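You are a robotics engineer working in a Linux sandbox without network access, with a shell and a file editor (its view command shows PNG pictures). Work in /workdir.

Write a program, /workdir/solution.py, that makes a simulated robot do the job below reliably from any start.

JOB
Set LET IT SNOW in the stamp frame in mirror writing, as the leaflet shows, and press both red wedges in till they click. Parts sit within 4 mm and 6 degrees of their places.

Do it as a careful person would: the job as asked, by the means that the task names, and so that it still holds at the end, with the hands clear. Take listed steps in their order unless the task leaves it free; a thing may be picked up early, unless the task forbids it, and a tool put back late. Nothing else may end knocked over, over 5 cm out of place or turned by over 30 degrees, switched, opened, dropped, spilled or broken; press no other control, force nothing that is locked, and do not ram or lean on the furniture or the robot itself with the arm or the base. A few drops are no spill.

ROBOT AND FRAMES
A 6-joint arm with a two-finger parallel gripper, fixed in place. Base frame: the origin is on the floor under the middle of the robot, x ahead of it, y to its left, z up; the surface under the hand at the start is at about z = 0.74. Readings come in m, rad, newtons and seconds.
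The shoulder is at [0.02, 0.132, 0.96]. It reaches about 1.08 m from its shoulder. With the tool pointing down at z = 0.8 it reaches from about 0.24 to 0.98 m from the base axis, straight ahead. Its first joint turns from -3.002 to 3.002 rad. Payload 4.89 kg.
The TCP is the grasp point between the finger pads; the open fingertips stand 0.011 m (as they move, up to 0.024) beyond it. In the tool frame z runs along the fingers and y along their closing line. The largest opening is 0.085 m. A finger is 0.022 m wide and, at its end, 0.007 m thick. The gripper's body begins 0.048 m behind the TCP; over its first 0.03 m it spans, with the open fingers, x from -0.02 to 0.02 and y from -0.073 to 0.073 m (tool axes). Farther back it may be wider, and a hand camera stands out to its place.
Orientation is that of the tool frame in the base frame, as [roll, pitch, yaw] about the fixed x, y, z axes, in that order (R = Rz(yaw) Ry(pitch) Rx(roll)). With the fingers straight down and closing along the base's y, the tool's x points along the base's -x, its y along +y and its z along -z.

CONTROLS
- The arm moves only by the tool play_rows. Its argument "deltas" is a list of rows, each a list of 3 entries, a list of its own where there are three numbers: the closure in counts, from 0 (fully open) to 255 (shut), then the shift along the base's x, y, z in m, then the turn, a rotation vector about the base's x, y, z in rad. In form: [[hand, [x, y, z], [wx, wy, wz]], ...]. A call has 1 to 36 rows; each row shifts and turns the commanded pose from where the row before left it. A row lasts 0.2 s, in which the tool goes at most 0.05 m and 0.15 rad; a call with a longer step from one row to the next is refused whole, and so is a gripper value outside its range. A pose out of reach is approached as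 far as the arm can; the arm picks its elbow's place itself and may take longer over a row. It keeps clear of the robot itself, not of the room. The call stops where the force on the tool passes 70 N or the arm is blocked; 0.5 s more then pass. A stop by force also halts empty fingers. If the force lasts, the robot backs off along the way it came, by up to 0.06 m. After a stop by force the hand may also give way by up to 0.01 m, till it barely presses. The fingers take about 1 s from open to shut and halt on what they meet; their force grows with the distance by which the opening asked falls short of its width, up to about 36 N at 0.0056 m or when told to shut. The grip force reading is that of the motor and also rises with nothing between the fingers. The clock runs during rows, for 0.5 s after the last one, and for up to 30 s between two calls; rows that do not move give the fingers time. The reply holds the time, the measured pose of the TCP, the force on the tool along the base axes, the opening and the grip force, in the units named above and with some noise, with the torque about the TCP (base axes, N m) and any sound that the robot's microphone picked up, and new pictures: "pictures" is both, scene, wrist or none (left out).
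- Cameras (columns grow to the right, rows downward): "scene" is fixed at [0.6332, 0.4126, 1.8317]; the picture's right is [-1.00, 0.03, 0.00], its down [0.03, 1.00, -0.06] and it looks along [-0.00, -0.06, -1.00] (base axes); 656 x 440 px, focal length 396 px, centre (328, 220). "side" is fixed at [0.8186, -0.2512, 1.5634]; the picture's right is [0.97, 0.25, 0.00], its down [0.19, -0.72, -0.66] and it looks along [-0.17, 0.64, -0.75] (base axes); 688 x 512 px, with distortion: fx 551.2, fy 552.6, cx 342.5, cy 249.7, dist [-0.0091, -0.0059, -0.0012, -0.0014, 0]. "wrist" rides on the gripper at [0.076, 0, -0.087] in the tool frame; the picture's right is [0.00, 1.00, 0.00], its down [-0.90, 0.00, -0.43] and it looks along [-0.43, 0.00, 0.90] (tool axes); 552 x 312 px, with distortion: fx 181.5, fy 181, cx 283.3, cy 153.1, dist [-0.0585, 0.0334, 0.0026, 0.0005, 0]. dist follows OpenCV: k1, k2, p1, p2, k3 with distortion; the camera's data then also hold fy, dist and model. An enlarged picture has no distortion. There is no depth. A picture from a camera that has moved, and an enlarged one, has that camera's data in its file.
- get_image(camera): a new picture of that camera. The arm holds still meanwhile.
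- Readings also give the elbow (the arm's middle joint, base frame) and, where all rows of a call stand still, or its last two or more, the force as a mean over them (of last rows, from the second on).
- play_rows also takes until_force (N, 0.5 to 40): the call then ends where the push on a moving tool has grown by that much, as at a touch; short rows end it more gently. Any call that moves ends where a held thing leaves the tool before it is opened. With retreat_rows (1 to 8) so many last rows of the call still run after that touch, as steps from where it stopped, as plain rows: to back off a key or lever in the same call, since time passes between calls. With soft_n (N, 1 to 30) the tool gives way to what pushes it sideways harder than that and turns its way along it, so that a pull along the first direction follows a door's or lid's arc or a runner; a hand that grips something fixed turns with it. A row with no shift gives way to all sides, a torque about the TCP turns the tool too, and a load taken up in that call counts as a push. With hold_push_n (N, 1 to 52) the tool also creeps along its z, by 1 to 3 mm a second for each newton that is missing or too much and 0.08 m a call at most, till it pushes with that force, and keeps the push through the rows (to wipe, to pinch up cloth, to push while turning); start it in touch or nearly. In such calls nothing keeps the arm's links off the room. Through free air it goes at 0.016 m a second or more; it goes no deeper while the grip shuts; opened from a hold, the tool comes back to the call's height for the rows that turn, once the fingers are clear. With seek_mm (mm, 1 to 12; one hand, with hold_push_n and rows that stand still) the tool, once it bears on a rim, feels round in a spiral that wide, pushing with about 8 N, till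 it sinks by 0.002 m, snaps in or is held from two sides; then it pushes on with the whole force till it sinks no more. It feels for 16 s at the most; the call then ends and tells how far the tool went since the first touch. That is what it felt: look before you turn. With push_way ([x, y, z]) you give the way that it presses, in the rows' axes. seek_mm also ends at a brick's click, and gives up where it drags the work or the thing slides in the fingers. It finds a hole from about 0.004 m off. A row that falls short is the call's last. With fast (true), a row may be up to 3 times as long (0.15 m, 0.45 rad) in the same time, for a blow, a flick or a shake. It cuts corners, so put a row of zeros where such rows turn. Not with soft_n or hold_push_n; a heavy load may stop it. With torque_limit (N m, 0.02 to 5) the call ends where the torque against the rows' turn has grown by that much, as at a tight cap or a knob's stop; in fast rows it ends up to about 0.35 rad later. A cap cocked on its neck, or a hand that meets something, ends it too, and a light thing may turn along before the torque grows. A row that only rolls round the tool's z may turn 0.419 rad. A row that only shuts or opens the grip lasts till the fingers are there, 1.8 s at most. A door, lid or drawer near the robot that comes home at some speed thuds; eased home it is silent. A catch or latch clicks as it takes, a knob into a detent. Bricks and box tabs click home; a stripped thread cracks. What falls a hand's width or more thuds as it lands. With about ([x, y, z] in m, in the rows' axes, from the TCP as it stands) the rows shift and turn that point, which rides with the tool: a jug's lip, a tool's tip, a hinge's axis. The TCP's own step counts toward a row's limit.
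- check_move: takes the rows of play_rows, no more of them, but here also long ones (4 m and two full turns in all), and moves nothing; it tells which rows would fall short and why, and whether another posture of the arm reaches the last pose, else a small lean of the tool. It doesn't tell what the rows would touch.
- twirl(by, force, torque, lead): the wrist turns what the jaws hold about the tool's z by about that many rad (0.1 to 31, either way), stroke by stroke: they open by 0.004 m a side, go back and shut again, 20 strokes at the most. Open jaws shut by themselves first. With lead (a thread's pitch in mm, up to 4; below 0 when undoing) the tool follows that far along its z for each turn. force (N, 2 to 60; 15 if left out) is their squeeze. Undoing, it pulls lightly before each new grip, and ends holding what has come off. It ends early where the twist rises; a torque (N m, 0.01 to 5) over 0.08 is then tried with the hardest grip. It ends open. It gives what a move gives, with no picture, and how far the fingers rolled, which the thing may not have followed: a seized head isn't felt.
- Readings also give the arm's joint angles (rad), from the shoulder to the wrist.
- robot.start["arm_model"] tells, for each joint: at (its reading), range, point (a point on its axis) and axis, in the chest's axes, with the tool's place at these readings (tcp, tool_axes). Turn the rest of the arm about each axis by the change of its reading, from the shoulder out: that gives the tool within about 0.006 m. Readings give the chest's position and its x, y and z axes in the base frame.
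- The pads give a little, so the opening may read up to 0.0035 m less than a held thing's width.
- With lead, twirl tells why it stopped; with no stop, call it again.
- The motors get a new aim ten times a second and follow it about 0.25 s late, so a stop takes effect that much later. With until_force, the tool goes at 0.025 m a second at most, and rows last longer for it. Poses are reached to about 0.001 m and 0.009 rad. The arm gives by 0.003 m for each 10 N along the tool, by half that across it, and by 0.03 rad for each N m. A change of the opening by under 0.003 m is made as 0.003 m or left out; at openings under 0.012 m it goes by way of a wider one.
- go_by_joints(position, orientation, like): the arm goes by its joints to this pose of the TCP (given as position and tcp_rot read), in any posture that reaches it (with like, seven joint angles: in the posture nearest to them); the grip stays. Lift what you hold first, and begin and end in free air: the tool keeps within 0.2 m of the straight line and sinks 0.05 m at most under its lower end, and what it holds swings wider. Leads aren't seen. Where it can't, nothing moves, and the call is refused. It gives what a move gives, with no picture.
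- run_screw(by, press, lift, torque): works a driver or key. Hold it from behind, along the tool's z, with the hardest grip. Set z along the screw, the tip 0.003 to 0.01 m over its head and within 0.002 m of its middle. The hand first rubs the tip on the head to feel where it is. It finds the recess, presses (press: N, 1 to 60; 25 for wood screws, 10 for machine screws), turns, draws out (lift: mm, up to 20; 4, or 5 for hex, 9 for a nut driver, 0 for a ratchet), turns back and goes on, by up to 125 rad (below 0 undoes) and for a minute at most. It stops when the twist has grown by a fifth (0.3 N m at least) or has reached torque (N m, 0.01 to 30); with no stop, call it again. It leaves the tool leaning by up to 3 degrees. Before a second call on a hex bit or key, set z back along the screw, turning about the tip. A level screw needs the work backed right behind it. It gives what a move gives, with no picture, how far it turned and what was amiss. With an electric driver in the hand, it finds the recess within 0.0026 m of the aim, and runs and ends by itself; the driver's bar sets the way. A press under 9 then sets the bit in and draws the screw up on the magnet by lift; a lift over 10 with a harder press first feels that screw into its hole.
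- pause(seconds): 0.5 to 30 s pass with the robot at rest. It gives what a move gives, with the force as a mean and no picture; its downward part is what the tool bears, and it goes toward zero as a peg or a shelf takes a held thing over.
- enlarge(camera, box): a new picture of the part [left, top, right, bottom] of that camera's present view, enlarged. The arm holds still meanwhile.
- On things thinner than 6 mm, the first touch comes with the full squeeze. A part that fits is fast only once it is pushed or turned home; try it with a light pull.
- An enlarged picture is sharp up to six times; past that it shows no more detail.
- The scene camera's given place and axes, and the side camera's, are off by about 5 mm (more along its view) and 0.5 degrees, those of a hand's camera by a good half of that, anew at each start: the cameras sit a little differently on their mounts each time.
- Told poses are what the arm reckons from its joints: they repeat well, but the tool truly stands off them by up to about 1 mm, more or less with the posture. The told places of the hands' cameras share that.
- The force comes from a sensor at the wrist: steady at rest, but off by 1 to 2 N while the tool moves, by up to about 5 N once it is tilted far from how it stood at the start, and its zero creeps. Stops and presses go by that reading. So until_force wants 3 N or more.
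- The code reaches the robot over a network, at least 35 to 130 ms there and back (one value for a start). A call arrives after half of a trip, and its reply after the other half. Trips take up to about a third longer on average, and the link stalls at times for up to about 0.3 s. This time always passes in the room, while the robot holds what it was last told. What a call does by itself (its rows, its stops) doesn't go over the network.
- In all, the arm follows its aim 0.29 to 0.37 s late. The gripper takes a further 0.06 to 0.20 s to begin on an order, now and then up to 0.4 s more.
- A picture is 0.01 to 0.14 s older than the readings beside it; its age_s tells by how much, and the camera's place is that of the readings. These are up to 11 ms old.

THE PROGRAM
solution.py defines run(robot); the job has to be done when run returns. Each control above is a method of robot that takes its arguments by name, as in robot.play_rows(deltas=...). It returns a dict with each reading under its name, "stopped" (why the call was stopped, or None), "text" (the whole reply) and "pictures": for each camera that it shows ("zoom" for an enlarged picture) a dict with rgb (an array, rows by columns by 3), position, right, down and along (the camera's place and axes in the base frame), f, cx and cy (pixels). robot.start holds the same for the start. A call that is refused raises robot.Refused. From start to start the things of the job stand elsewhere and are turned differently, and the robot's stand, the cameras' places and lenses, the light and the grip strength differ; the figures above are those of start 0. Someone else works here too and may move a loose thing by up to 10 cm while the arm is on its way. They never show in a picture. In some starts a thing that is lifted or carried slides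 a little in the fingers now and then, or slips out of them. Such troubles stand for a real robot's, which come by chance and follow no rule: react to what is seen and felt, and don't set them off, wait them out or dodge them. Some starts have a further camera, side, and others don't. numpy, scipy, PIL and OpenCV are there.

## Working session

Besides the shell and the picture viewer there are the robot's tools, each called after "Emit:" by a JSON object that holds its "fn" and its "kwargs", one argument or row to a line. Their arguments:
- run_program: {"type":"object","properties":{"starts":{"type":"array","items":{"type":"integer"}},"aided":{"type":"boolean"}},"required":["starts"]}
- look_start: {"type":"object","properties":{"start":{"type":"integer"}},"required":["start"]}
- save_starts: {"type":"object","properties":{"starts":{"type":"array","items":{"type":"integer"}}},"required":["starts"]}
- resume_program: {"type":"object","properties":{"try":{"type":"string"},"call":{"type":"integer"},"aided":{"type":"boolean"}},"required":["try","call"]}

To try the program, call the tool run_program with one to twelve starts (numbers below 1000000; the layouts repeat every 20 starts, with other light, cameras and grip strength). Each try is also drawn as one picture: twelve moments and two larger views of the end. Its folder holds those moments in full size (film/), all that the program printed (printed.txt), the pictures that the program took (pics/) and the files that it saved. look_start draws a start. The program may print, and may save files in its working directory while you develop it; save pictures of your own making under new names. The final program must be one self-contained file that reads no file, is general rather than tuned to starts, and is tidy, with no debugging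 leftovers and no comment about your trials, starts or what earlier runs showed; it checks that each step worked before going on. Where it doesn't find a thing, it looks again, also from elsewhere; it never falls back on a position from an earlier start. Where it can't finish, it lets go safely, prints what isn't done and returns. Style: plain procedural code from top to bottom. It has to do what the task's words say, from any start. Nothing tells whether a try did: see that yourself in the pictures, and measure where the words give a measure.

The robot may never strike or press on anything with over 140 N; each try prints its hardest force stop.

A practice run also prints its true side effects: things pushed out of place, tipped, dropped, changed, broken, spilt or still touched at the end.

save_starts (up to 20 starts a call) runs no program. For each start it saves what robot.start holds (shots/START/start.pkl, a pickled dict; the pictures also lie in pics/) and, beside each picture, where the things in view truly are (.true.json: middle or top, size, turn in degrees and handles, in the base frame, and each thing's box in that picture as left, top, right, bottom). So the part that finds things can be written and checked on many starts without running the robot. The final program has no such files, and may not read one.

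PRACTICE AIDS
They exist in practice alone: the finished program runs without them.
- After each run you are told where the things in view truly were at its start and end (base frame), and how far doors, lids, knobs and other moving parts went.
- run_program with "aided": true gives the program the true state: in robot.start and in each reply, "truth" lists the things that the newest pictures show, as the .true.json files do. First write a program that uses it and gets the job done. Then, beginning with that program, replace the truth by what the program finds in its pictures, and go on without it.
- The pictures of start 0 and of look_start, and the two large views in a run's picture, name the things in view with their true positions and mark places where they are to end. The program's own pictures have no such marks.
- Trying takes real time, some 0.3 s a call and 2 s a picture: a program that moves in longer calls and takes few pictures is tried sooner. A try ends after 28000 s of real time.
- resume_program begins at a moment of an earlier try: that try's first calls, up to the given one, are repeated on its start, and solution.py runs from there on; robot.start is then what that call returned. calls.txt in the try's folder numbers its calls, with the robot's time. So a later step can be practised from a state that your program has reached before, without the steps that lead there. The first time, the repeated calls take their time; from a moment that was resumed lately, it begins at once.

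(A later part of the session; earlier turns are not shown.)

```bash
cd /workdir && cat src/c_find.py src/d_stray.py src/e_arm.py src/f_look.py
```

```text
# ---------------------------------------------------------------- finding things in a picture

TINTS = np.float32([[1, -1, 0], [0, 1, -1], [1 / 3, 1 / 3, 1 / 3]]).T
CELL = 2 * MM
SIGN_CELL = 0.5 * MM
HALF_TURN = pose(rotvec=Z * np.pi)

QUARTER_TURNS = [pose(rotvec=rotvec) for rotvec in Rotation.create_group("O").as_rotvec()]
UPRIGHT = np.eye(4)
ON_FRONT, ON_FLANK, ON_HEAD = pose(rotvec=X * np.pi / 2), pose(rotvec=Y * np.pi / 2), pose(rotvec=X * np.pi)

# For each family of parts: its shape, its colour, and the ways in which it usually lies and in which it may fall.
FAMILIES = {
    "stamp": (STAMP, WOOD, [UPRIGHT], [ON_FLANK, ON_FRONT, ON_HEAD]),
    "blank": (BLANK, GREY, [UPRIGHT], [ON_FRONT]),
    "bar": (BAR, BROWN, [UPRIGHT], [ON_FRONT]),
    "wedge": (WEDGE, RED, [ON_FRONT, UPRIGHT], [ON_FLANK, ON_HEAD]),
}


def likeness(rgb, colour):
    """How well each pixel has the colour, from 0 to 1."""
    miss = (((np.log(rgb) @ TINTS - np.float32(colour[0])) / np.float32(colour[1])) ** 2).sum(-1)
    return 1 / (1 + (miss / 5) ** 2)


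def colour_share(view, plane, half, colour, blockers=()):
    """How much of what can be seen of a rectangle has the colour."""
    points = carry(plane, [(x * half[0], y * half[1], 0) for x, y in product(np.linspace(-0.9, 0.9, 13), repeat=2)])
    match = likeness(sample(view.rgb, project(view, points)[None]), colour)[0]
    shown = ~hidden(view, points, [*view.hand, *blockers], -1.5 * MM)
    return float(match[shown].sum() / max(shown.sum(), 10))


def rectangles(view, middle, radius, half, colour, least):
    """The poses of level rectangles of this size and colour round the middle, the clearest first."""
    reach = radius + np.hypot(*half[:2]) + 3 * CELL
    rgb = cv2.resize(rectified(view, pose(middle), (reach, reach), CELL / 2), None, fx=0.5, fy=0.5, interpolation=cv2.INTER_AREA)
    layers = np.dstack([cv2.GaussianBlur(np.log(rgb) @ CONTRASTS, (0, 0), 0.7), likeness(rgb, colour)])
    centre, size = (len(rgb) - 1) / 2, rgb.shape[:2]
    cells = np.rint(np.asarray(half[:2]) / CELL).astype(int)
    best, yaws = np.zeros(size, np.float32), np.zeros(size)
    for yaw in range(0, 180, 6 if half[0] < 30 * MM else 3):
        warp = cv2.getRotationMatrix2D((centre, centre), yaw, 1)
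        first, second, third, match = cv2.split(cv2.warpAffine(layers, warp, size))
        score = 0
        for axis, kernel in enumerate([(1, 2 * cells[1] - 1), (2 * cells[0] - 1, 1)]):
            slope = np.sqrt(sum(cv2.Sobel(layer, -1, 1 - axis, axis, ksize=1) ** 2 for layer in (first, second, third)))
            edge, inside = cv2.blur(slope / (slope + 0.06), kernel), cv2.blur(match, kernel)
            for side in (1, -1):
                score += np.sqrt(np.abs(np.roll(edge, side * cells[axis], 1 - axis) ** 2
                                        * np.roll(inside, side * (cells[axis] - 1), 1 - axis)))
        score = cv2.warpAffine(score / 4, warp, size, flags=cv2.WARP_INVERSE_MAP | cv2.INTER_LINEAR)
        yaws[score > best] = yaw * DEG
        best = np.maximum(best, score)
    rows, columns = np.nonzero((best > least) & (best == cv2.dilate(best, np.ones((7, 7)))))
    found = sorted(zip(best[rows, columns], (columns - centre) * CELL, (rows - centre) * CELL, yaws[rows, columns]), reverse=True)
    return [pose(middle + [x, y, 0], Z * yaw) for _, x, y, yaw in found if np.hypot(x, y) < radius]


def sign_picture(width, lines):
    canvas = np.zeros((224, 176), np.uint8)
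    for line in lines:
        cv2.polylines(canvas, [np.int32(np.array(line) * 8 + (88, 112))], False, 255, int(width * 8))
    return cv2.GaussianBlur(cv2.resize(canvas, (44, 56), interpolation=cv2.INTER_AREA).astype(np.float32), (0, 0), 1)


SIGN_PICTURES = {name: sign_picture(*sign) for name, sign in SIGNS.items()}


def read_sign(view, where):
    """How well the sign on a stamp can be read, its name, and the stamp's pose with the sign upright."""
    face = where @ pose(Z * (STAMP.half[2] + 0.7 * RELIEF))
    readings = []
    for turn in (UPRIGHT, HALF_TURN):
        ink = np.clip(np.log(rectified(view, face @ turn, (12 * MM, 15 * MM), SIGN_CELL)) @ np.float32([1, -2, 1]), 0.1, 0.7)
        readings += [(float(cv2.matchTemplate(ink, picture, cv2.TM_CCOEFF_NORMED).max()), name, where @ turn)
                     for name, picture in SIGN_PICTURES.items() if ink.max() > 0.3]
    return max(readings, key=lambda reading: reading[0], default=(0.0, "stamp", where))


def spill(view, part, colours, blockers):
    """The share of the part's surroundings, just outside its rim, that has one of the colours."""
    ring = carry(part.pose, part.shape.points + np.sign(part.shape.points) * 3 * MM)
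    match = np.max([likeness(sample(view.rgb, project(view, ring)[None]), colour)[0] for colour in colours], 0)
    beyond = 2 * ring - view.pose[:3, 3]
    outside = ~hidden(view, beyond, [part], 1.5 * MM)
    return float(match[outside & ~hidden(view, beyond, blockers, 1.5 * MM)].sum() / max(outside.sum(), 1))


def judged(view, family, where, edge_score, blockers):
    """The part at this pose, scored by its edges, its sign or colour, and its surroundings."""
    shape, colour = FAMILIES[family][:2]
    part = SimpleNamespace(name=family, family=family, shape=shape, pose=where)
    sight = unit(view.pose[:3, 3] - where[:3, 3]) @ where[:3, :3]
    if family == "stamp" and sight[2] > 0.35:
        share, part.name, part.pose = read_sign(view, where)
    else:
        face = max(QUARTER_TURNS, key=lambda turn: turn[:3, 2] @ sight)
        half = extent(shape, inverse(face))
        share = colour_share(view, where @ face @ pose(Z * half[2]), half[:2] - 2 * MM, colour, blockers)
    alone = 1 - spill(view, part, [TIMBER] if family == "blank" else [TIMBER, colour], blockers)
    seen = in_picture(view, project(view, carry(where, shape.points))).mean()
    part.score = float(edge_score * min(1, share / 0.8) * min(1, alone / 0.9) * seen)
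    return part


def fit_part(view, family, foot, stance, blockers):
    """The part that stands in this stance about on this foot."""
    shape, _, usual, _ = FAMILIES[family]
    where = foot @ pose(Z * extent(shape, stance)[2]) @ stance
    where = search(view, shape, where, resting(6 * MM, 6 * DEG), (13, 13, 7), blockers)
    where, score = refine([view], shape, where, resting(2 * MM, 2 * DEG), blockers)
    return judged(view, family, where, score if any(stance is one for one in usual) else 0.87 * score, blockers)


def best_fit(view, family, foot, stances, blockers):
    """The likeliest part about on this foot, in any of the stances and any quarter turn."""
    fits = [fit_part(view, family, foot @ pose(rotvec=Z * k * np.pi / 2), stance, blockers)
            for stance in stances for k in range(2 if abs(stance[2, 2]) > 0.5 else 4)]
    return max(fits, key=lambda part: part.score)


def find_parts(view, middle, radius, family, stances, leaflet, blockers):
    """The parts of a family that lie round the middle and at its height, the surest first."""
    shape, colour = FAMILIES[family][:2]
    parts = []
    for stance in stances:
        half = extent(shape, stance)
        tops = rectangles(view, middle + Z * 2 * half[2], radius, half, colour, 0.3)
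        feet = [shifted(top, -Z * 2 * half[2]) for top in tops]
        feet = [foot for foot in feet if not hidden(view, foot[None, :3, 3], leaflet, 8 * MM)[0]]
        parts += [best_fit(view, family, foot, [stance], blockers) for foot in feet[:30]]
    kept = []
    for part in sorted(parts, key=lambda part: -part.score):
        if part.score > 0.1 and not any(covers(other, part.pose[:3, 3], 5 * MM) for other in kept + blockers):
            kept.append(part)
    return kept


def covers(part, point, margin):
    return (np.abs(carry(inverse(part.pose), point)) < part.shape.half + margin).all(-1)


def contents(frame, seats):
    return [thing(seat.shape, frame @ seat.filled) for seat in seats if seat.filled is not None]


def fit_frame(view, where, seats):
    """How red the frame's marks are about at this pose, how well its edges fit, and the pose that fits best."""
    depth = [shift_freedom(unit(where[:3, 3] - view.pose[:3, 3]) * 15 * MM)]
    where = search(view, FRAME, where, resting(15 * MM, 3 * DEG) + depth, (21, 21, 7, 7), contents(where, seats))
    where, score = refine([view], FRAME, where, resting(2 * MM, 2 * DEG) + depth, contents(where, seats))
    marks = [colour_share(view, where @ pose([x, -63 * MM, WALL]), (9 * MM, 2 * MM), RED) for x in (-POCKET_X, POCKET_X)]
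    return np.mean(marks), score, where


def find_frame(view, middle, radius, seats):
    """The frame's pose, or None."""
    for top in rectangles(view, np.r_[middle[:2], TABLE + FLOOR + WALL], radius, (85 * MM, 69 * MM), BLACK, 0.15)[:5]:
        fits = [fit_frame(view, top @ pose(-Z * WALL) @ turn, seats) for turn in (UPRIGHT, HALF_TURN)]
        marks, score, where = max(fits, key=lambda fit: fit[0] * fit[1])
        if score > 0.45 and marks > 0.4:
            return where
    return None


def find_leaflet(view, middle):
    """The space that the leaflet takes up, as a list of one thing, or of none."""
    away = heading(middle - FIRST_AXIS)
    behind = np.log(rectified(view, pose(middle + 0.28 * level(away), Z * away), (0.06, 0.12), CELL)).reshape(-1, 3) @ TINTS
    colour = np.median(behind[behind[:, 2] >= np.percentile(behind[:, 2], 75)], 0)
    paper = likeness(cv2.blur(rectified(view, pose(middle), (WORK_RADIUS, WORK_RADIUS), CELL), (3, 3)), (colour, PAPER_SPREAD)) > 0.5
    paper = cv2.morphologyEx(np.uint8(paper), cv2.MORPH_OPEN, np.ones((3, 3)))
    paper = cv2.morphologyEx(paper, cv2.MORPH_CLOSE, np.ones((7, 7)))
    outlines = cv2.findContours(paper, cv2.RETR_EXTERNAL, cv2.CHAIN_APPROX_SIMPLE)[0]
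    hull = max((cv2.convexHull(points) for points in outlines), key=cv2.contourArea, default=None)
    if hull is None or not 0.025 < cv2.contourArea(hull) * CELL ** 2 < 0.35:
        return []
    corners = (hull[:, 0] - (len(paper) - 1) / 2) * CELL + middle[:2]
    feet = []
    for yaw in away + np.arange(-135, -45) * DEG:
        along, back = (corners @ pose(rotvec=Z * yaw)[:2, :2]).T
        front = along[back < back.min() + 10 * MM]
        feet.append((np.ptp(front), pose(Z * TABLE, Z * yaw) @ pose([(front.min() + front.max()) / 2, back.min(), 0])))
    width = max(width for width, _ in feet)
    widest = [foot for span, foot in feet if span > width - 10 * MM]
    half = 215 + abs(width / 2 / MM - 210)
    sheet = solids_model([box((-half, half), (0, 100), (0, 310))], 15 * MM)
    return [thing(sheet, widest[len(widest) // 2] @ pose(rotvec=-X * 30 * DEG))]


def find_trays(view, middle):
    """The rims of the trays."""
    rgb = cv2.blur(rectified(view, pose(middle + Z * TRAY_RIM), (WORK_RADIUS, WORK_RADIUS), CELL), (3, 3))
    tinted = (rgb[..., 0] < 0.85 * rgb[..., 1:].max(2)) & (rgb.max(2) < 1.3)
    hues = [cv2.morphologyEx(np.uint8(tinted & (rgb.argmax(2) == hue)), cv2.MORPH_OPEN, np.ones((3, 3))) for hue in (1, 2)]
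    trays = []
    for points in [points for hue in hues for points in cv2.findContours(hue, cv2.RETR_EXTERNAL, cv2.CHAIN_APPROX_SIMPLE)[0]]:
        centre, size, yaw = cv2.minAreaRect(points)
        x, y = np.array(size) * CELL / MM / 2
        if min(x, y) > 90 and max(x, y) < 170:
            rim = solids_model([box(*spans, (0, TRAY_RIM / MM)) for side in (1, -1) for spans in
                                [((-x, x), (side * (y - 6), side * y)), ((side * (x - 6), side * x), (-y, y))]], 10 * MM)
            rim.half = np.array([x, y, 50]) * MM
            trays.append(thing(rim, pose(middle + np.r_[np.array(centre) - (len(rgb) - 1) / 2, 0] * CELL, Z * yaw * DEG)))
    return trays


# ---------------------------------------------------------------- finding a part that may lie in any way

def edge_field(view, blur):
    """The edges in a picture as complex numbers: their clearness, at twice the angle of the way across them."""
    layers = np.log(view.rgb) @ CONTRASTS
    field = ((cv2.Sobel(layers, -1, 1, 0) + 1j * cv2.Sobel(layers, -1, 0, 1)) ** 2).sum(2) / 64
    field /= np.abs(field) + 0.015 ** 2
    return (cv2.GaussianBlur(field.real, (0, 0), blur) + 1j * cv2.GaussianBlur(field.imag, (0, 0), blur)) * blur ** 0.5


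def lookup(image, pixels):
    return image[tuple(np.clip(pixels[..., 1 - axis].astype(int), 0, image.shape[axis] - 1) for axis in (0, 1))]


def block_scores(view, block, places, turns, colours, blur):
    """How well a plain block fits the picture in each of many poses."""
    points = places[:, None] + block.points @ turns.transpose(0, 2, 1)
    pixels = project(view, points)
    spans = (project(view, points + block.spans @ turns.transpose(0, 2, 1)) - pixels) @ [1, 1j]
    camera = np.einsum("ni,nij->nj", view.pose[:3, 3] - places, turns)
    shown = np.any([camera @ side.T > (block.points * side).sum(1) for side in (block.first, block.second)], 0)
    field = edge_field(view, blur / pixel_size(view, places[0]))
    edges = -(lookup(field, pixels) * spans.conj() ** 2).real / (np.abs(spans) ** 2 + 0.1)
    inside = lookup(np.max([likeness(view.rgb, colour) for colour in colours], 0), 0.75 * pixels + 0.25 * pixels.mean(1)[:, None])
    return (edges * shown).sum(1) / shown.sum(1) * (0.2 + inside.mean(1))


def find_stray(views, guess, floor, known, random):
    """The part that best fits all the views, in any pose near the guess and clear of the known parts."""
    shape, colour = FAMILIES[guess.family][:2]
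    block = solids_model([box(*np.outer(shape.half / MM, (-1, 1)))], shape.half.max() / 2 if shape is not BAR else 15 * MM)
    colours = [colour, RED] if shape is STAMP else [colour]
    swing = 1 / np.sqrt(shape.half @ shape.half - shape.half ** 2)

    def scores(places, turns, blur):
        clear = places[:, 2] - np.abs(turns[:, 2]) @ shape.half > floor - 3 * MM
        for one in known:
            clear &= ~covers(one, places, 0.7 * shape.half.min())
        return clear * np.mean([block_scores(view, block, places, turns, colours, blur) for view in views], 0)

    def scattered(turns, spread):
        return turns @ Rotation.from_rotvec(random.normal(size=(len(turns), 3)) * swing * spread).as_matrix()

    places = np.r_[guess.pose[:2, 3], floor] + random.uniform((-40, -40, 6), (40, 40, 46), (200000, 3)) * MM
    tint = np.min([lookup(cv2.blur(np.max([likeness(view.rgb, one) for one in colours], 0), (21, 21)), project(view, places))
                   for view in views], 0)
    for one in known:
        tint *= ~covers(one, places, 0.7 * shape.half.min())
    places = places[np.argsort(-np.minimum(tint, 0.7) * random.uniform(0.3, 1, len(tint)))[:30000]]
    turns = scattered(np.tile(guess.pose[:3, :3], (len(places), 1, 1)), 20 * MM)
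    best = np.argsort(-scores(places, turns, 2.5 * MM))[:300]
    places, turns = places[best], turns[best]
    for spread in np.geomspace(2.5, 0.4, 14) * MM:
        places, turns = np.repeat(places, 24, 0), np.repeat(turns, 24, 0)
        moved = np.arange(len(places)) % 24 > 0
        places[moved] += random.normal(size=(moved.sum(), 3)) * spread
        turns[moved] = scattered(turns[moved], spread)
        merit = scores(places, turns, max(spread, 0.6 * MM)).reshape(-1, 24)
        best = np.argsort(-merit.max(1))[:len(merit) * 4 // 5]
        best = 24 * best + merit.argmax(1)[best]
        places, turns = places[best], turns[best]
    fits = []
    alike = [turn for turn in QUARTER_TURNS if np.abs(extent(shape, turn) - shape.half).max() < 2 * MM]
    for place, rotation in zip(places[:3], turns):
        for turn in alike:
            where = pose(place, Rotation.from_matrix(rotation).as_rotvec()) @ turn
            where, score = refine(views, shape, where, FREE, known)
            seen = [judged(view, guess.family, where, score, known) for view in views]
            part = max(seen, key=lambda one: (one.name != one.family, one.score))
            part.score = np.mean([one.score for one in seen]) * (1 if part.name != part.family or shape is not STAMP else 0.9)
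            fits.append(part)
    return max(fits, key=lambda part: part.score)


# ---------------------------------------------------------------- moving the arm

FIRST_AXIS = np.array([0.06, 0.0, 0.96])
WRIST_OFFSET, WRIST_LINK, HAND_LENGTH, ARM_LENGTH = 0.133, 0.1, 0.242, 0.8
WRIST_LIMIT = 2.95
BODY_RADIUS, NEAREST_RADIUS = 0.4, 0.3


class Setback(Exception):
    """A step did not go as it should."""


def downward(position, yaw, lean=(0, 0, 0)):
    """The tool's pose with the fingers down and its x along the yaw, then leaned."""
    return pose(position, lean) @ pose(rotvec=Z * yaw) @ pose(rotvec=X * np.pi)


def lean_of(tool):
    return unit(np.cross(-Z, tool[:3, 2])) * np.arccos(np.clip(-tool[2, 2], -1, 1))


def radius_of(position):
    return np.linalg.norm((position - FIRST_AXIS)[:2])


def neutral_yaw(position):
    """The tool's yaw at which the last joint stands in the middle of its range."""
    return heading(position - FIRST_AXIS) - np.arcsin(WRIST_OFFSET / radius_of(position)) + np.pi


def wrist_angle(tool):
    return wrap(neutral_yaw(tool[:3, 3]) - heading(turned(tool, -lean_of(tool))[:3, 0]))


def reachable(tool):
    wrist = carry(tool, -Z * HAND_LENGTH)
    if radius_of(wrist) < 1.5 * WRIST_OFFSET:
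        return False
    side = level(neutral_yaw(wrist) - np.pi / 2)
    stretch = np.linalg.norm(wrist - WRIST_OFFSET * side - WRIST_LINK * unit(np.cross(tool[:3, 2], side)) - FIRST_AXIS)
    return 0.18 < stretch < ARM_LENGTH and abs(wrist_angle(tool)) < WRIST_LIMIT - np.linalg.norm(lean_of(tool))


def between(start, goal, count):
    """Poses along the straight line, wide of the robot's body and with the last joint in its range."""
    first, last = (np.r_[tool[:3, 3], wrist_angle(tool), lean_of(tool)] for tool in (start, goal))
    nearest = min(BODY_RADIUS, radius_of(first[:3]), radius_of(last[:3]))
    poses = []
    for state in np.linspace(first, last, count + 1):
        position = state[:3] + level(heading(state[:3] - FIRST_AXIS)) * max(nearest - radius_of(state[:3]), 0)
        poses.append(downward(position, neutral_yaw(position) - state[3], state[4:]))
    return poses


def path(start, goal, step):
    """The poses after the start, no more than the step and one row's turn apart."""
    coarse = between(start, goal, 12)
    rows = max(max(np.linalg.norm((b - a)[:3, 3]) / step, np.linalg.norm(rotvec_between(a, b)) / 0.13)
               for a, b in zip(coarse, coarse[1:]))
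    return between(start, goal, int(12 * rows) + 1)[1:]


def take_readings(arm, reply):
    arm.reply = reply
    arm.tool = pose(reply["position"], Rotation.from_euler("xyz", reply["tcp_rot"]).as_rotvec())


def play(arm, poses, **options):
    """Runs through the poses and tells whether the arm got to the last one."""
    for first in range(0, len(poses), 36):
        chunk = poses[first:first + 36]
        rows = [[arm.closure, (goal - start)[:3, 3].tolist(), rotvec_between(start, goal).tolist()]
                for start, goal in zip([arm.aim] + chunk, chunk)]
        take_readings(arm, arm.robot.play_rows(deltas=rows, **options))
        miss = np.r_[(arm.tool - chunk[-1])[:3, 3], rotvec_between(chunk[-1], arm.tool)]
        arrived = not arm.reply["stopped"] and np.linalg.norm(miss[:3]) < 4 * MM
        # The aim is drawn towards the measured pose, so that the two never drift apart.
        arm.aim = displaced(chunk[-1], miss / 4) if arrived else arm.tool
        if arm.held:
            arm.held.part.pose = arm.tool @ arm.held.grip
        if arm.held and arm.reply["grip_width"] < 8 * MM:
            name, arm.held = arm.held.part.name, None
            raise Setback(f"the {name} slipped out of the fingers")
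        if not arrived:
            return False
    return True


def move(arm, goal, step=0.04):
    """Goes to the goal through free air."""
    if not play(arm, path(arm.aim, goal, step)):
        raise Setback(f"the arm did not get where it was sent ({arm.reply['stopped']})")


def nudge(arm, shift):
    move(arm, shifted(arm.aim, shift), step=12 * MM)


def feel(arm, goal, force=3.5, step=1.2 * MM):
    """Goes slowly towards the goal and tells whether something stopped the hand."""
    return not play(arm, path(arm.aim, goal, step), until_force=force)


# ---------------------------------------------------------------- the hand

WIDE_OPEN = 85 * MM
CAMERA_BODY = solids_model([box((62, 102), (-16, 16), (-120, -78))], 8 * MM)


def fingertip(opening):
    """How far the fingertips stand beyond the TCP."""
    return np.interp(opening / MM, [0, 10, 18, 28, 35, 45, 65, 85], [24.2, 24.7, 24.6, 24, 23.1, 21.9, 17.9, 11.1]) * MM


@cache
def gripper_shape(opening_mm):
    tip, inner = fingertip(opening_mm * MM) / MM, opening_mm / 2
    solids = [box((-52, 52), (-48, 48), (-190, -70)), box((-20, 20), (-inner - 35, inner + 35), (-78, -48))]
    for side in (1, -1):
        solids += [box((-11, 11), (side * inner, side * (inner + thickness)), span) for thickness, span in
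                   [(7, (tip - 6, tip)), (13.5, (tip - 38, tip - 6)), (30, (-48, tip - 38))]]
    return solids_model(solids, 4 * MM)


def gripper(tool, opening):
    return thing(gripper_shape(round(opening / MM)), tool)


def hand(tool, opening):
    return [gripper(tool, opening), thing(CAMERA_BODY, tool)]


def load(arm, tool):
    return [thing(arm.held.shape, tool @ arm.held.grip)] if arm.held else []


def set_opening(arm, opening):
    """Drives the fingers to an opening; at zero they shut with their whole force."""
    closure = int(np.clip(round((85.4 * MM - opening) / (0.334 * MM)), 0, 255))
    if closure != arm.closure:
        arm.closure = closure
        play(arm, [arm.aim] * 3)


# ---------------------------------------------------------------- looking

def enlarged(arm, camera, corners):
    return arm.robot.enlarge(camera=camera, box=[int(round(value)) for value in corners])["pictures"]["zoom"]


def table_colour(view, middle, half):
    """The commonest colour round the middle."""
    colours = rectified(view, pose(middle), (half, half), half / 40).reshape(-1, 3)
    tints = np.log(colours) @ TINTS / BARE[1]
    near = np.linalg.norm(tints[::37, None] - tints, axis=2) < 0.7
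    return np.median(colours[near[near.sum(1).argmax()]], 0)


def scene_view(arm, camera_pose):
    """A sharp picture of the work area, put together from enlarged parts of the scene camera's view."""
    picture = arm.robot.get_image(camera="scene")["pictures"]["scene"]
    plain = make_view(picture, camera_pose)
    middle = onto_plane(plain, plain.centre, TABLE)
    zoom = int(np.ceil(pixel_size(plain, middle) / (0.75 * MM)))
    whole = {key: zoom * picture[key] for key in ("f", "cx", "cy")}
    whole["rgb"] = cv2.resize(picture["rgb"].astype(np.float32), None, fx=zoom, fy=zoom)
    tile = plain.size / zoom
    for corner in product(range(zoom), repeat=2):
        low, high = np.floor(corner * tile).astype(int), np.minimum(np.ceil((corner + np.ones(2)) * tile).astype(int), plain.size)
        if np.linalg.norm(onto_plane(plain, np.clip(plain.centre, low, high), TABLE) - middle) < WORK_RADIUS:
            part = enlarged(arm, "scene", np.r_[low, high])
            exposure = picture["rgb"][low[1]:high[1], low[0]:high[0]].mean((0, 1)) / part["rgb"].mean((0, 1))
            scale = whole["f"] / part["f"]
            warp = np.array([[scale, 0, whole["cx"] - 0.5 - scale * (part["cx"] - 0.5)],
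                             [0, scale, whole["cy"] - 0.5 - scale * (part["cy"] - 0.5)]])
            cv2.warpAffine(np.float32(part["rgb"] * exposure), warp, whole["rgb"].shape[1::-1], whole["rgb"],
                           cv2.INTER_LINEAR, cv2.BORDER_TRANSPARENT)
    view = make_view(whole, camera_pose)
    view.rgb /= table_colour(view, middle, 0.3)
    return view


def wrist_view(arm, point, half):
    """An enlarged picture from the hand's camera that reaches at least so far round the point."""
    plain = make_view(arm.robot.start["pictures"]["wrist"], arm.tool @ arm.mount)
    span = plain.size * np.clip(2 * half / pixel_size(plain, point) / plain.size[1], 1 / 6, 1)
    low = np.clip(project(plain, point) - span / 2, 0, plain.size - span)
    view = make_view(enlarged(arm, "wrist", np.r_[low, low + span]), plain.pose, arm.table_colour)
    view.hand = [gripper(arm.tool, arm.reply["grip_width"])]
    return view
```

```bash
cd /workdir && cat src/g_bench.py src/h_grasp.py
```

```text
# ---------------------------------------------------------------- getting about over the table

CARRY_HEIGHT, WARY_HEIGHT = TABLE + 48 * MM, TABLE + 85 * MM


def outward(position):
    return level(heading(position - FIRST_AXIS))


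def raised(arm, tool):
    """The pose lifted till the hand and its load pass over all the parts."""
    return shifted(tool, Z * max(arm.safe_height - lowest(hand(tool, 0) + load(arm, tool)), 0))


def within_reach(tool):
    """The pose leaned outward about the fingertips as far as the arm needs to get there."""
    axis, tips = np.cross(outward(tool[:3, 3]), Z), carry(tool, Z * fingertip(0))
    leaned = [turned(tool, axis * lean * DEG, tips) for lean in range(0, 30, 3)]
    return next((one for one in leaned if reachable(one)), tool)


def pulled_back(tool, distance):
    position = tool[:3, 3] - outward(tool[:3, 3]) * np.clip(radius_of(tool[:3, 3]) - BODY_RADIUS, 0, distance)
    return downward(position, neutral_yaw(position) - wrist_angle(tool), lean_of(tool))


def travel(arm, bench, goal):
    """Goes up, and then over the parts and wide of the leaflet to the goal."""
    above = raised(arm, arm.aim)
    if above[2, 3] > arm.aim[2, 3] + 2 * MM:
        move(arm, above, step=12 * MM)
    routes = [[goal]] + [[pulled_back(above, distance), pulled_back(goal, distance), goal] for distance in (0.06, 0.15)]

    def leeway(route):
        tools = [tool for start, end in zip([above] + route, route) for tool in between(start, end, 10)]
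        return min(gap([one for tool in tools for one in hand(tool, WIDE_OPEN) + load(arm, tool)], bench.leaflet), 15 * MM)

    for stop in max(routes, key=lambda route: round(leeway(route) / (3 * MM))):
        move(arm, stop)


def placed(bench):
    return contents(bench.frame, bench.seats)


def obstacles(bench, but=None):
    loose = [part for part in bench.parts if part is not but]
    return [thing(FRAME, bench.frame)] + placed(bench) + loose + bench.trays + bench.leaflet


def in_frame(bench, position, margin=0.0):
    return bool((np.abs(carry(inverse(bench.frame), position)[:2]) < np.array([INSIDE_X, INSIDE_Y]) + margin).all())


def ground(bench, position):
    """The height of the surface under a place."""
    on_tray = any(covers(tray, position, 0) for tray in bench.trays)
    return bench.frame[2, 3] - (0 if in_frame(bench, position) else FLOOR - TRAY_FLOOR * on_tray)


def grounded(view, bench, part):
    """The part's pose moved along the line of sight till it rests on the surface."""
    sight = part.pose[:3, 3] - view.pose[:3, 3]
    return shifted(part.pose, sight / sight[2] * (ground(bench, part.pose[:3, 3]) - lowest([part])))


# ---------------------------------------------------------------- knowing where things are

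FRAME_CORNERS = np.array(list(product((-85, 85), (-69, 69), (6,)))) * MM

# The last joint's angle, the TCP's height over the frame, and the frame's middle along the tool's x and y.
CALIBRATION_VIEWS = [(0, 0.14, 0.025, 0), (1.1, 0.1, 0.03, 0.04), (2.2, 0.13, 0.04, 0), (0.4, 0.08, 0.05, -0.04),
                     (-1.1, 0.15, -0.02, -0.03), (-2.2, 0.1, 0.04, 0.03)]


def park(arm, bench, choice):
    """Takes the arm out of the scene camera's way, to the best place or a later choice."""
    view = make_view(arm.robot.start["pictures"]["scene"], bench.scene_pose)
    headings = np.clip(heading(bench.middle - FIRST_AXIS) + np.array([-40, 0, 40]) * DEG, -1.1, 1.1)
    spots = [FIRST_AXIS + BODY_RADIUS * level(angle) for angle in headings]
    spots.sort(key=lambda spot: -np.linalg.norm(
        onto_plane(view, project(view, [spot, spot + 0.3 * Z]), TABLE) - bench.middle, axis=1).min())
    spot = spots[choice % len(spots)]
    travel(arm, bench, downward(spot, neutral_yaw(spot)))


def overview(arm, bench, choice):
    """The scene camera's view with the arm out of the way, and the frame's pose in it."""
    park(arm, bench, choice)
    view = scene_view(arm, bench.scene_pose)
    frame = find_frame(view, bench.middle, 0.4, bench.seats)
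    if frame is None:
        raise Setback("the frame was not found")
    bench.leaflet = find_leaflet(view, frame[:3, 3] - Z * FLOOR)
    return view, frame


def over(place, angle, height, ahead=0.0, aside=0.0):
    """A pose of the tool over a place, with the last joint at an angle."""
    return within_reach(downward(place + Z * height, neutral_yaw(place) - angle) @ pose([-ahead, -aside, 0]))


def sight_frame(arm, bench):
    """Finds the frame from close by, and takes the table's colour from its surroundings."""
    travel(arm, bench, over(bench.frame[:3, 3], *CALIBRATION_VIEWS[0]))
    set_opening(arm, WIDE_OPEN)
    arm.table_colour = 1.0
    view = wrist_view(arm, bench.frame[:3, 3], 0.2)
    arm.table_colour = table_colour(view, bench.frame[:3, 3], 0.14)
    view.rgb /= arm.table_colour
    frame = find_frame(view, bench.frame[:3, 3], 0.12, bench.seats)
    if frame is None:
        raise Setback("the frame is not where it was seen")
    bench.frame = shifted(frame, Z * (bench.frame - frame)[2, 3])


def touch_floor(arm, bench):
    """Feels for the height of the frame's floor."""
    set_opening(arm, 0)
    tool = over(bench.frame[:3, 3], 0, fingertip(0))
    travel(arm, bench, raised(arm, tool))
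    move(arm, shifted(tool, Z * 20 * MM))
    touched = feel(arm, shifted(tool, -Z * 10 * MM))
    height = lowest([gripper(arm.tool, 0)]) + 0.3 * MM
    nudge(arm, Z * 45 * MM)
    if not touched:
        raise Setback("the frame's floor was not felt")
    bench.frame[2, 3] = height


def adjust(shots, mount, frame):
    """The camera's mount and the frame's pose that suit the shots better, and how far the shots then disagree."""
    sights = []
    for tool, view in shots:
        view.pose = tool @ mount
        where = search(view, FRAME, frame, resting(15 * MM, 2 * DEG, 12 * MM), (21, 21, 5, 9))
        tilts = [turn_freedom(X * DEG), turn_freedom(Y * DEG)]
        where, score = refine([view], FRAME, where, resting(3 * MM, 2 * DEG, 3 * MM) + tilts)
        if score > 0.5:
            sights.append((tool, carry(inverse(view.pose) @ where, FRAME_CORNERS)))
    if len(sights) < 4:
        raise Setback("the frame was not seen clearly")

    def corrected(change):
        return mount @ pose(change[:3], change[3:6]), displaced(frame, np.r_[change[6:8], 0, 0, 0, change[8]])

    def misses(change):
        new_mount, new_frame = corrected(change)
        return np.ravel([carry(tool @ new_mount, seen) - carry(new_frame, FRAME_CORNERS) for tool, seen in sights])

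    fit = least_squares(misses, np.zeros(9), loss="soft_l1", f_scale=0.5 * MM, x_scale=MM)
    return *corrected(fit.x), np.median(np.abs(fit.fun))


def calibrate(arm, bench):
    """Works out how the hand's camera sits, from views of the frame all round."""
    set_opening(arm, WIDE_OPEN)
    shots, mount, frame = [], arm.mount, bench.frame
    for stand in CALIBRATION_VIEWS:
        travel(arm, bench, over(frame[:3, 3], *stand))
        shots.append((arm.tool, wrist_view(arm, frame[:3, 3], 0.13)))
    for _ in range(3):
        mount, frame, disagreement = adjust(shots, mount, frame)
    if disagreement > 0.6 * MM:
        raise Setback("the views of the frame do not agree")
    arm.mount, bench.frame = mount, frame


def locate_frame(arm, bench, choice):
    """Finds the frame; the first time, it also brings the hand's camera into line with the arm."""
    frame = overview(arm, bench, choice)[1]
    bench.frame = shifted(frame, Z * ((bench.frame[2, 3] if arm.calibrated else TABLE + FLOOR) - frame[2, 3]))
    sight_frame(arm, bench)
    if not arm.calibrated:
        touch_floor(arm, bench)
        calibrate(arm, bench)
        arm.calibrated = True
    check_frame(arm, bench)


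def check_frame(arm, bench):
    """Corrects the frame's place by a look from where the hand is."""
    view = wrist_view(arm, bench.frame[:3, 3], 0.11)
    blockers = load(arm, arm.tool) + placed(bench)
    where = search(view, FRAME, bench.frame, resting(3 * MM, 1 * DEG), (9, 9, 3), blockers)
    where, score = refine([view], FRAME, where, resting(2 * MM, 1 * DEG), blockers)
    if score < 0.4:
        raise Setback("the frame is not where it was")
    bench.frame = where


def free_spot(view, bench):
    """A bare place on the table in front of the frame, for setting a part down."""
    middle = bench.frame[:3, 3] - Z * FLOOR
    back = -outward(middle)
    spots = [middle + back * way + np.cross(Z, back) * side for way in (0.15, 0.18, 0.21) for side in (0, -0.06, 0.06)]

    def merit(spot):
        crowding = sum(max(0.13 - apart(part.pose, pose(spot)), 0) for part in bench.parts)
        bare = colour_share(view, pose(spot), (0.08, 0.08), BARE)
        return bare - 10 * crowding - 10 * max(BODY_RADIUS + 0.02 - radius_of(spot), 0) - abs(radius_of(spot) - 0.5)

    return max(spots, key=merit)


def wanted(bench, family):
    """How many parts of the family are neither set nor known to lie somewhere."""
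    return (sum(seat.family == family and seat.filled is None for seat in bench.seats)
            - sum(part.family == family for part in bench.parts))


def look_round(arm, bench, guess):
    """The part near a guess, in whatever way it lies, from views all round it; or None."""
    place = np.r_[guess.pose[:2, 3], bench.frame[2, 3]]
    views = []
    for angle in (-2, 0, 2):
        tools = [over(place, angle + turn, 0.13, -0.02) for turn in (0, -0.5, 0.5)]
        travel(arm, bench, max(tools, key=lambda tool: min(gap(hand(tool, WIDE_OPEN), bench.leaflet), 15 * MM)))
        set_opening(arm, WIDE_OPEN)
        views.append(wrist_view(arm, place + Z * 20 * MM, guess.shape.half.max() + 50 * MM))
    known = placed(bench) + [part for part in bench.parts if part is not guess]
    part = find_stray(views, guess, place[2] - FLOOR, known, bench.random)
    return part if part.score > 0.5 else None


def spot_parts(arm, bench, choice):
    """Adds what the scene camera shows to the known things, and gives the doubtful finds."""
    view, frame = overview(arm, bench, choice)
    if apart(frame, bench.frame) > 30 * MM or abs(rotvec_between(frame, bench.frame)[2]) > 3 * DEG:
        raise Setback("the frame has been moved")
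    view.pose = bench.scene_pose = shifted(bench.scene_pose, (bench.frame - frame)[:3, 3])
    middle = bench.frame[:3, 3] - Z * FLOOR
    bench.leaflet = find_leaflet(view, middle)
    bench.trays = max(bench.trays, find_trays(view, middle), key=len)
    doubts = []
    for family, (_, _, usual, fallen) in FAMILIES.items():
        found, known = [], placed(bench) + bench.parts
        for stances in (usual, usual + fallen):
            if sum(part.score > 0.75 for part in found) < wanted(bench, family):
                found = find_parts(view, middle + Z * TRAY_FLOOR, WORK_RADIUS, family, stances, bench.leaflet, known)
                found = [part for part in found if radius_of(part.pose[:3, 3]) > NEAREST_RADIUS]
        for part in found:
            part.pose = grounded(view, bench, part)
        sure = [part for part in found if part.score > 0.6][:wanted(bench, family)]
        bench.parts += sure
        doubts += found[len(sure):]
    bench.stage = free_spot(view, bench)
    return doubts


def survey(arm, bench, choice):
    """Finds the parts that are still to be set: from above with the arm here and there, then from close by."""
    bench.parts = []
    doubts = spot_parts(arm, bench, choice)
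    for other in (choice + 1, choice + 2):
        if len(bench.trays) < 2 or any(wanted(bench, family) for family in FAMILIES):
            doubts = spot_parts(arm, bench, other) + doubts
    doubts = sorted((part for part in doubts if wanted(bench, part.family)), key=lambda part: -part.score)
    for guess in bench.handled[-1:] + doubts[:4]:
        if wanted(bench, guess.family):
            part = look_round(arm, bench, guess)
            bench.parts += [part] if part else []


# ---------------------------------------------------------------- choosing a grasp

PICK_PLAY, RELEASE_PLAY, TIPPING_PLAY = 5 * MM, 4 * MM, 2 * MM
HOVER = 35 * MM


def upright(where):
    return where[2, 2] > 0.7


def grasps(part, leans):
    """The ways to take a part from above: the tool's pose, the part's pose in the tool, the way in, and a cost."""
    for turn in QUARTER_TURNS:
        square, half = part.pose @ turn, extent(part.shape, inverse(turn))
        if square[2, 2] < -0.7 and half[1] < 20 * MM:
            slides = (0, -20, 20, -40, 40) if half[0] > 30 * MM else (0,)
            relief = RELIEF * round(turn[2, 1]) * (part.shape is STAMP)
            width = 2 * half[1] + abs(relief)
            back = pose(-Z * fingertip(width))
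            for depth, slide, (pitch, roll) in product((11, 7.5, 4.5), slides, leans):
                tips = square @ pose([slide * MM, relief / 2, depth * MM - half[2]], Y * pitch * DEG)
                yield SimpleNamespace(tool=tips @ pose(rotvec=X * roll * DEG) @ back, grip=inverse(tips @ back) @ part.pose,
                                      up=unit(Z - square[:3, 1] * square[2, 1]), width=width,
                                      cost=8 / depth + abs(slide) / 25 + abs(pitch) / 8 + abs(roll) / 3 + abs(relief) / MM)


PLAIN_LEANS = list(product((0, -8, 8, -16, 16), (0,))) + list(product((0,), (-5, 5, -10, 10)))
TURNING_LEANS = list(product((-35, 35, -55, 55), (0,)))

# A bar cannot be held by its ends, so it is tipped over: let go at these tilts, from its side and from its head.
SIDE_TIPS, HEAD_TIPS = ([pose(rotvec=X * side * tilt * DEG) for side in (1, -1)] for tilt in (44, 134))


def room(bench, part, tool, opening):
    """How far the hand stays from everything but the part."""
    things = hand(tool, opening)
    return min(lowest(things) - ground(bench, tool[:3, 3]), gap(things, obstacles(bench, part)))


def plan(bench, part, targets, leans=PLAIN_LEANS):
    """The best grasp with which the part can be taken and let go at one of the targets, or None."""
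    options = []
    for grasp, target in product(grasps(part, leans), targets):
        release = target @ inverse(grasp.grip)
        if release[2, 2] < -0.5 and all(reachable(shifted(tool, Z * lift)) for tool in (grasp.tool, release) for lift in (0, HOVER)):
            twist = abs(wrist_angle(grasp.tool)) + abs(wrist_angle(release))
            sideways = abs(lean_of(release) @ np.cross(Z, outward(release[:3, 3])))
            repeats = sum(np.abs(tool - grasp.tool).max() < 0.05 and apart(tool, grasp.tool) < 5 * MM for tool in bench.tried)
            if repeats < 2:
                options.append((grasp.cost + twist / 20 + sideways / 2 + 2 * repeats, grasp, target))
    best, least, rooms = None, np.inf, {}
    for cost, grasp, target in sorted(options, key=lambda option: option[0]):
        if cost >= least:
            break
        if id(grasp) not in rooms:
            rooms[id(grasp)] = room(bench, part, grasp.tool, grasp.width + PICK_PLAY)
        cost += max(2 - rooms[id(grasp)] / MM, 0)
        if cost < least and rooms[id(grasp)] > 0 and room(bench, part, target @ inverse(grasp.grip), grasp.width + RELEASE_PLAY) > 0:
            best, least = SimpleNamespace(**vars(grasp), target=target), cost
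    return best


def on_stage(bench, part, stance):
    """Poses all round in which the part could stand on the free spot, clear of other things."""
    middle = bench.stage + Z * extent(part.shape, stance)[2]
    poses = [turned(shifted(stance, middle - stance[:3, 3]), Z * yaw * DEG) for yaw in range(0, 360, 30)]
    gaps = [gap([thing(part.shape, where)], obstacles(bench, part)) for where in poses]
    return [where for where, clear in zip(poses, gaps) if clear >= min(max(gaps), 15 * MM)]


def nearest_stance(where):
    return max(QUARTER_TURNS, key=lambda turn: turn[2, :3] @ where[2, :3])


def onward_plan(bench, part, seat):
    """A plan that brings an upright part to its seat, or turns any other part towards upright."""
    if upright(part.pose):
        turns = [UPRIGHT] if part.name in ONE_WAY_UP else [UPRIGHT, HALF_TURN]
        return plan(bench, part, [bench.frame @ seat.entry @ turn for turn in turns])
    on_head = part.pose[2, 2] < -0.7
    if part.shape is BAR:
        stances = HEAD_TIPS if on_head else SIDE_TIPS
        return plan(bench, part, [shifted(where, Z * 2 * MM) for stance in stances for where in on_stage(bench, part, stance)])
    stances = [ON_FRONT, ON_FLANK] if on_head else [UPRIGHT]
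    return plan(bench, part, [where for stance in stances for where in on_stage(bench, part, stance)], TURNING_LEANS)


def next_plan(bench, part, seat):
    """The onward plan, or else one that sets the part down where an onward plan can be made; or None.

    Without a seat, it is a plan that only takes the part to the free spot.
    """
    best = onward_plan(bench, part, seat) if seat else None
    if best is None:
        here, handy = part.pose, []
        for where in on_stage(bench, part, nearest_stance(here)):
            part.pose = where
            handy += [where] if seat is None or onward_plan(bench, part, seat) else []
        part.pose = here
        best = plan(bench, part, handy) or plan(bench, part, handy, TURNING_LEANS)
    return best


# ---------------------------------------------------------------- picking up and setting down

def chamfer_contrast(view, shape, where):
    """How clearly the chamfer round a part's base shows at this pose; a middling value where it would be hidden."""
    where = refine([view], shape, where, resting(1 * MM, 1 * DEG, 1 * MM))[0]
    edges = edge_profiles(view, shape, where, 0, ())
    slopes = edges.slope[~edges.rim & (edges.points[:, 2] < 0)].max(1) if edges else []
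    return np.median(slopes) if len(slopes) else 0.05


def check_way_up(arm, part):
    """Tells a plain part's base from its top by a close look at the chamfer."""
    view = wrist_view(arm, part.pose[:3, 3], 22 * MM)
    part.pose = max([part.pose, part.pose @ ON_HEAD], key=lambda where: chamfer_contrast(view, part.shape, where))


def inspect(arm, bench, part):
    """Brings the part's pose up to date by a look from where the hand is, or else from all round."""
    middle, usual = part.pose[:3, 3], FAMILIES[part.family][2]
    view = wrist_view(arm, middle, np.linalg.norm(part.shape.half) + 25 * MM)
    side = min(part.pose[:3, :3].T, key=lambda axis: abs(axis[2]))
    foot = pose(np.r_[middle[:2], ground(bench, middle)], Z * heading(side))
    seen = best_fit(view, part.family, foot, usual, [thing(FRAME, bench.frame)] + placed(bench))
    if seen.score > 0.7 and abs(seen.pose[2, :3] @ part.pose[2, :3]) > 0.6:
        for other in bench.parts + bench.trays:
            other.pose = shifted(other.pose, (seen.pose[:3, 3] - middle) * [1, 1, 0] * (apart(other.pose, seen.pose) < 0.2))
    else:
        seen = look_round(arm, bench, part)
    if seen is None:
        raise Setback(f"the {part.name} is not where it was seen")
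    part.pose, part.name = seen.pose, seen.name


def hover(arm, tool):
    return raised(arm, shifted(tool, Z * HOVER))


def pick(arm, bench, part, grasp):
    bench.tried.append(grasp.tool)
    near = shifted(grasp.tool, grasp.up * HOVER)
    travel(arm, bench, raised(arm, near))
    set_opening(arm, grasp.width + PICK_PLAY)
    if arm.aim[2, 3] > near[2, 3] + 10 * MM:
        move(arm, near, step=12 * MM)
    if feel(arm, grasp.tool, 5, 4 * MM):
        raise Setback(f"the fingers met something beside the {part.name}")
    grip = inverse(arm.tool) @ grasp.tool @ grasp.grip
    grip[1, 3], grip[:3, :3] = grasp.grip[1, 3], grasp.grip[:3, :3]
    set_opening(arm, 0)
    bench.parts = [other for other in bench.parts if other is not part]
    bench.handled.append(part)
    if abs(arm.reply["grip_width"] - grasp.width) > 2 * MM:
        set_opening(arm, max(grasp.width, arm.reply["grip_width"]) + PICK_PLAY)
        raise Setback(f"the {part.name} did not come to lie between the fingers")
    arm.held = SimpleNamespace(part=part, shape=part.shape, grip=grip, width=grasp.width)
    arm.safe_height = max([CARRY_HEIGHT] + [carry(other.pose, other.shape.points)[:, 2].max() + 10 * MM for other in bench.parts])


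def check_load(arm, bench):
    """Sees how the part lies between the fingers, and tells whether that could be made out."""
    where = arm.tool @ arm.held.grip
    view = wrist_view(arm, where[:3, 3], np.linalg.norm(arm.held.shape.half) + 15 * MM)
    blockers = placed(bench)
    x, y, z = arm.tool[:3, :3].T
    slips = [shift_freedom(x * 6 * MM), shift_freedom(z * 6 * MM), turn_freedom(y * 8 * DEG)]
    starts = [where, search(view, arm.held.shape, where, slips, (13, 13, 9), blockers)]
    freedoms = [slip / 6 for slip in slips] + [shift_freedom(y * 0.5 * MM)]
    fits = [refine([view], arm.held.shape, start, freedoms, blockers) for start in starts]
    where, score = fits[fits[1][1] > fits[0][1] + 0.03]
    if score > 0.45:
        arm.held.grip = inverse(arm.tool) @ where
    return score > 0.45


def let_go(arm, play):
    """Opens the fingers a little and lifts them clear."""
    width, arm.held = max(arm.held.width, arm.reply["grip_width"]), None
    tipping = abs(arm.aim[2, 1]) > 0.5
    set_opening(arm, width + (TIPPING_PLAY if tipping else play))
    if tipping:
        # Drawn away level, the upper finger pushes the part over.
        move(arm, shifted(arm.aim, -unit(arm.aim[:3, 2] * [1, 1, 0]) * 25 * MM), step=5 * MM)
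    move(arm, hover(arm, arm.aim), step=8 * MM)


def set_down(arm, bench, target):
    """Puts the held part on the table."""
    part = arm.held.part
    travel(arm, bench, raised(arm, target @ inverse(arm.held.grip)))
    leeway = 8 * MM if check_load(arm, bench) else 25 * MM
    tool = target @ inverse(arm.held.grip)
    if not feel(arm, shifted(tool, Z * leeway), 5, 4 * MM):
        feel(arm, shifted(tool, -Z * leeway))
    let_go(arm, 2 * PICK_PLAY)
    part.pose = target
    bench.parts.append(part)


def take(arm, bench, part, seat):
    """Looks at the part from close by and picks it up; gives the pose that it is to be brought to."""
    grasp = next_plan(bench, part, seat)
    travel(arm, bench, hover(arm, grasp.tool if grasp else over(part.pose[:3, 3], 0, 30 * MM)))
    set_opening(arm, WIDE_OPEN)
    inspect(arm, bench, part)
    if seat and upright(part.pose) and part.name != seat.name:
        raise Setback(f"what was taken for the {seat.name} is the {part.name}")
    grasp = next_plan(bench, part, seat)
    if grasp is None:
        neighbours = [other for other in bench.parts if other is not part and gap([part], [other]) < 20 * MM]
        if seat and neighbours:
            set_down(arm, bench, take(arm, bench, min(neighbours, key=lambda other: gap([part], [other])), None))
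        raise Setback(f"there is no room to grip the {part.name}")
    pick(arm, bench, part, grasp)
    return grasp.target


def fetch(arm, bench, part, seat):
    """Gets the part into the hand in a way that suits its seat, by way of the free spot where needed."""
    for _ in range(5):
        target = take(arm, bench, part, seat)
        if in_frame(bench, target[:3, 3]):
            return target
        set_down(arm, bench, target)
    raise Setback(f"the {part.name} could not be brought upright")
```

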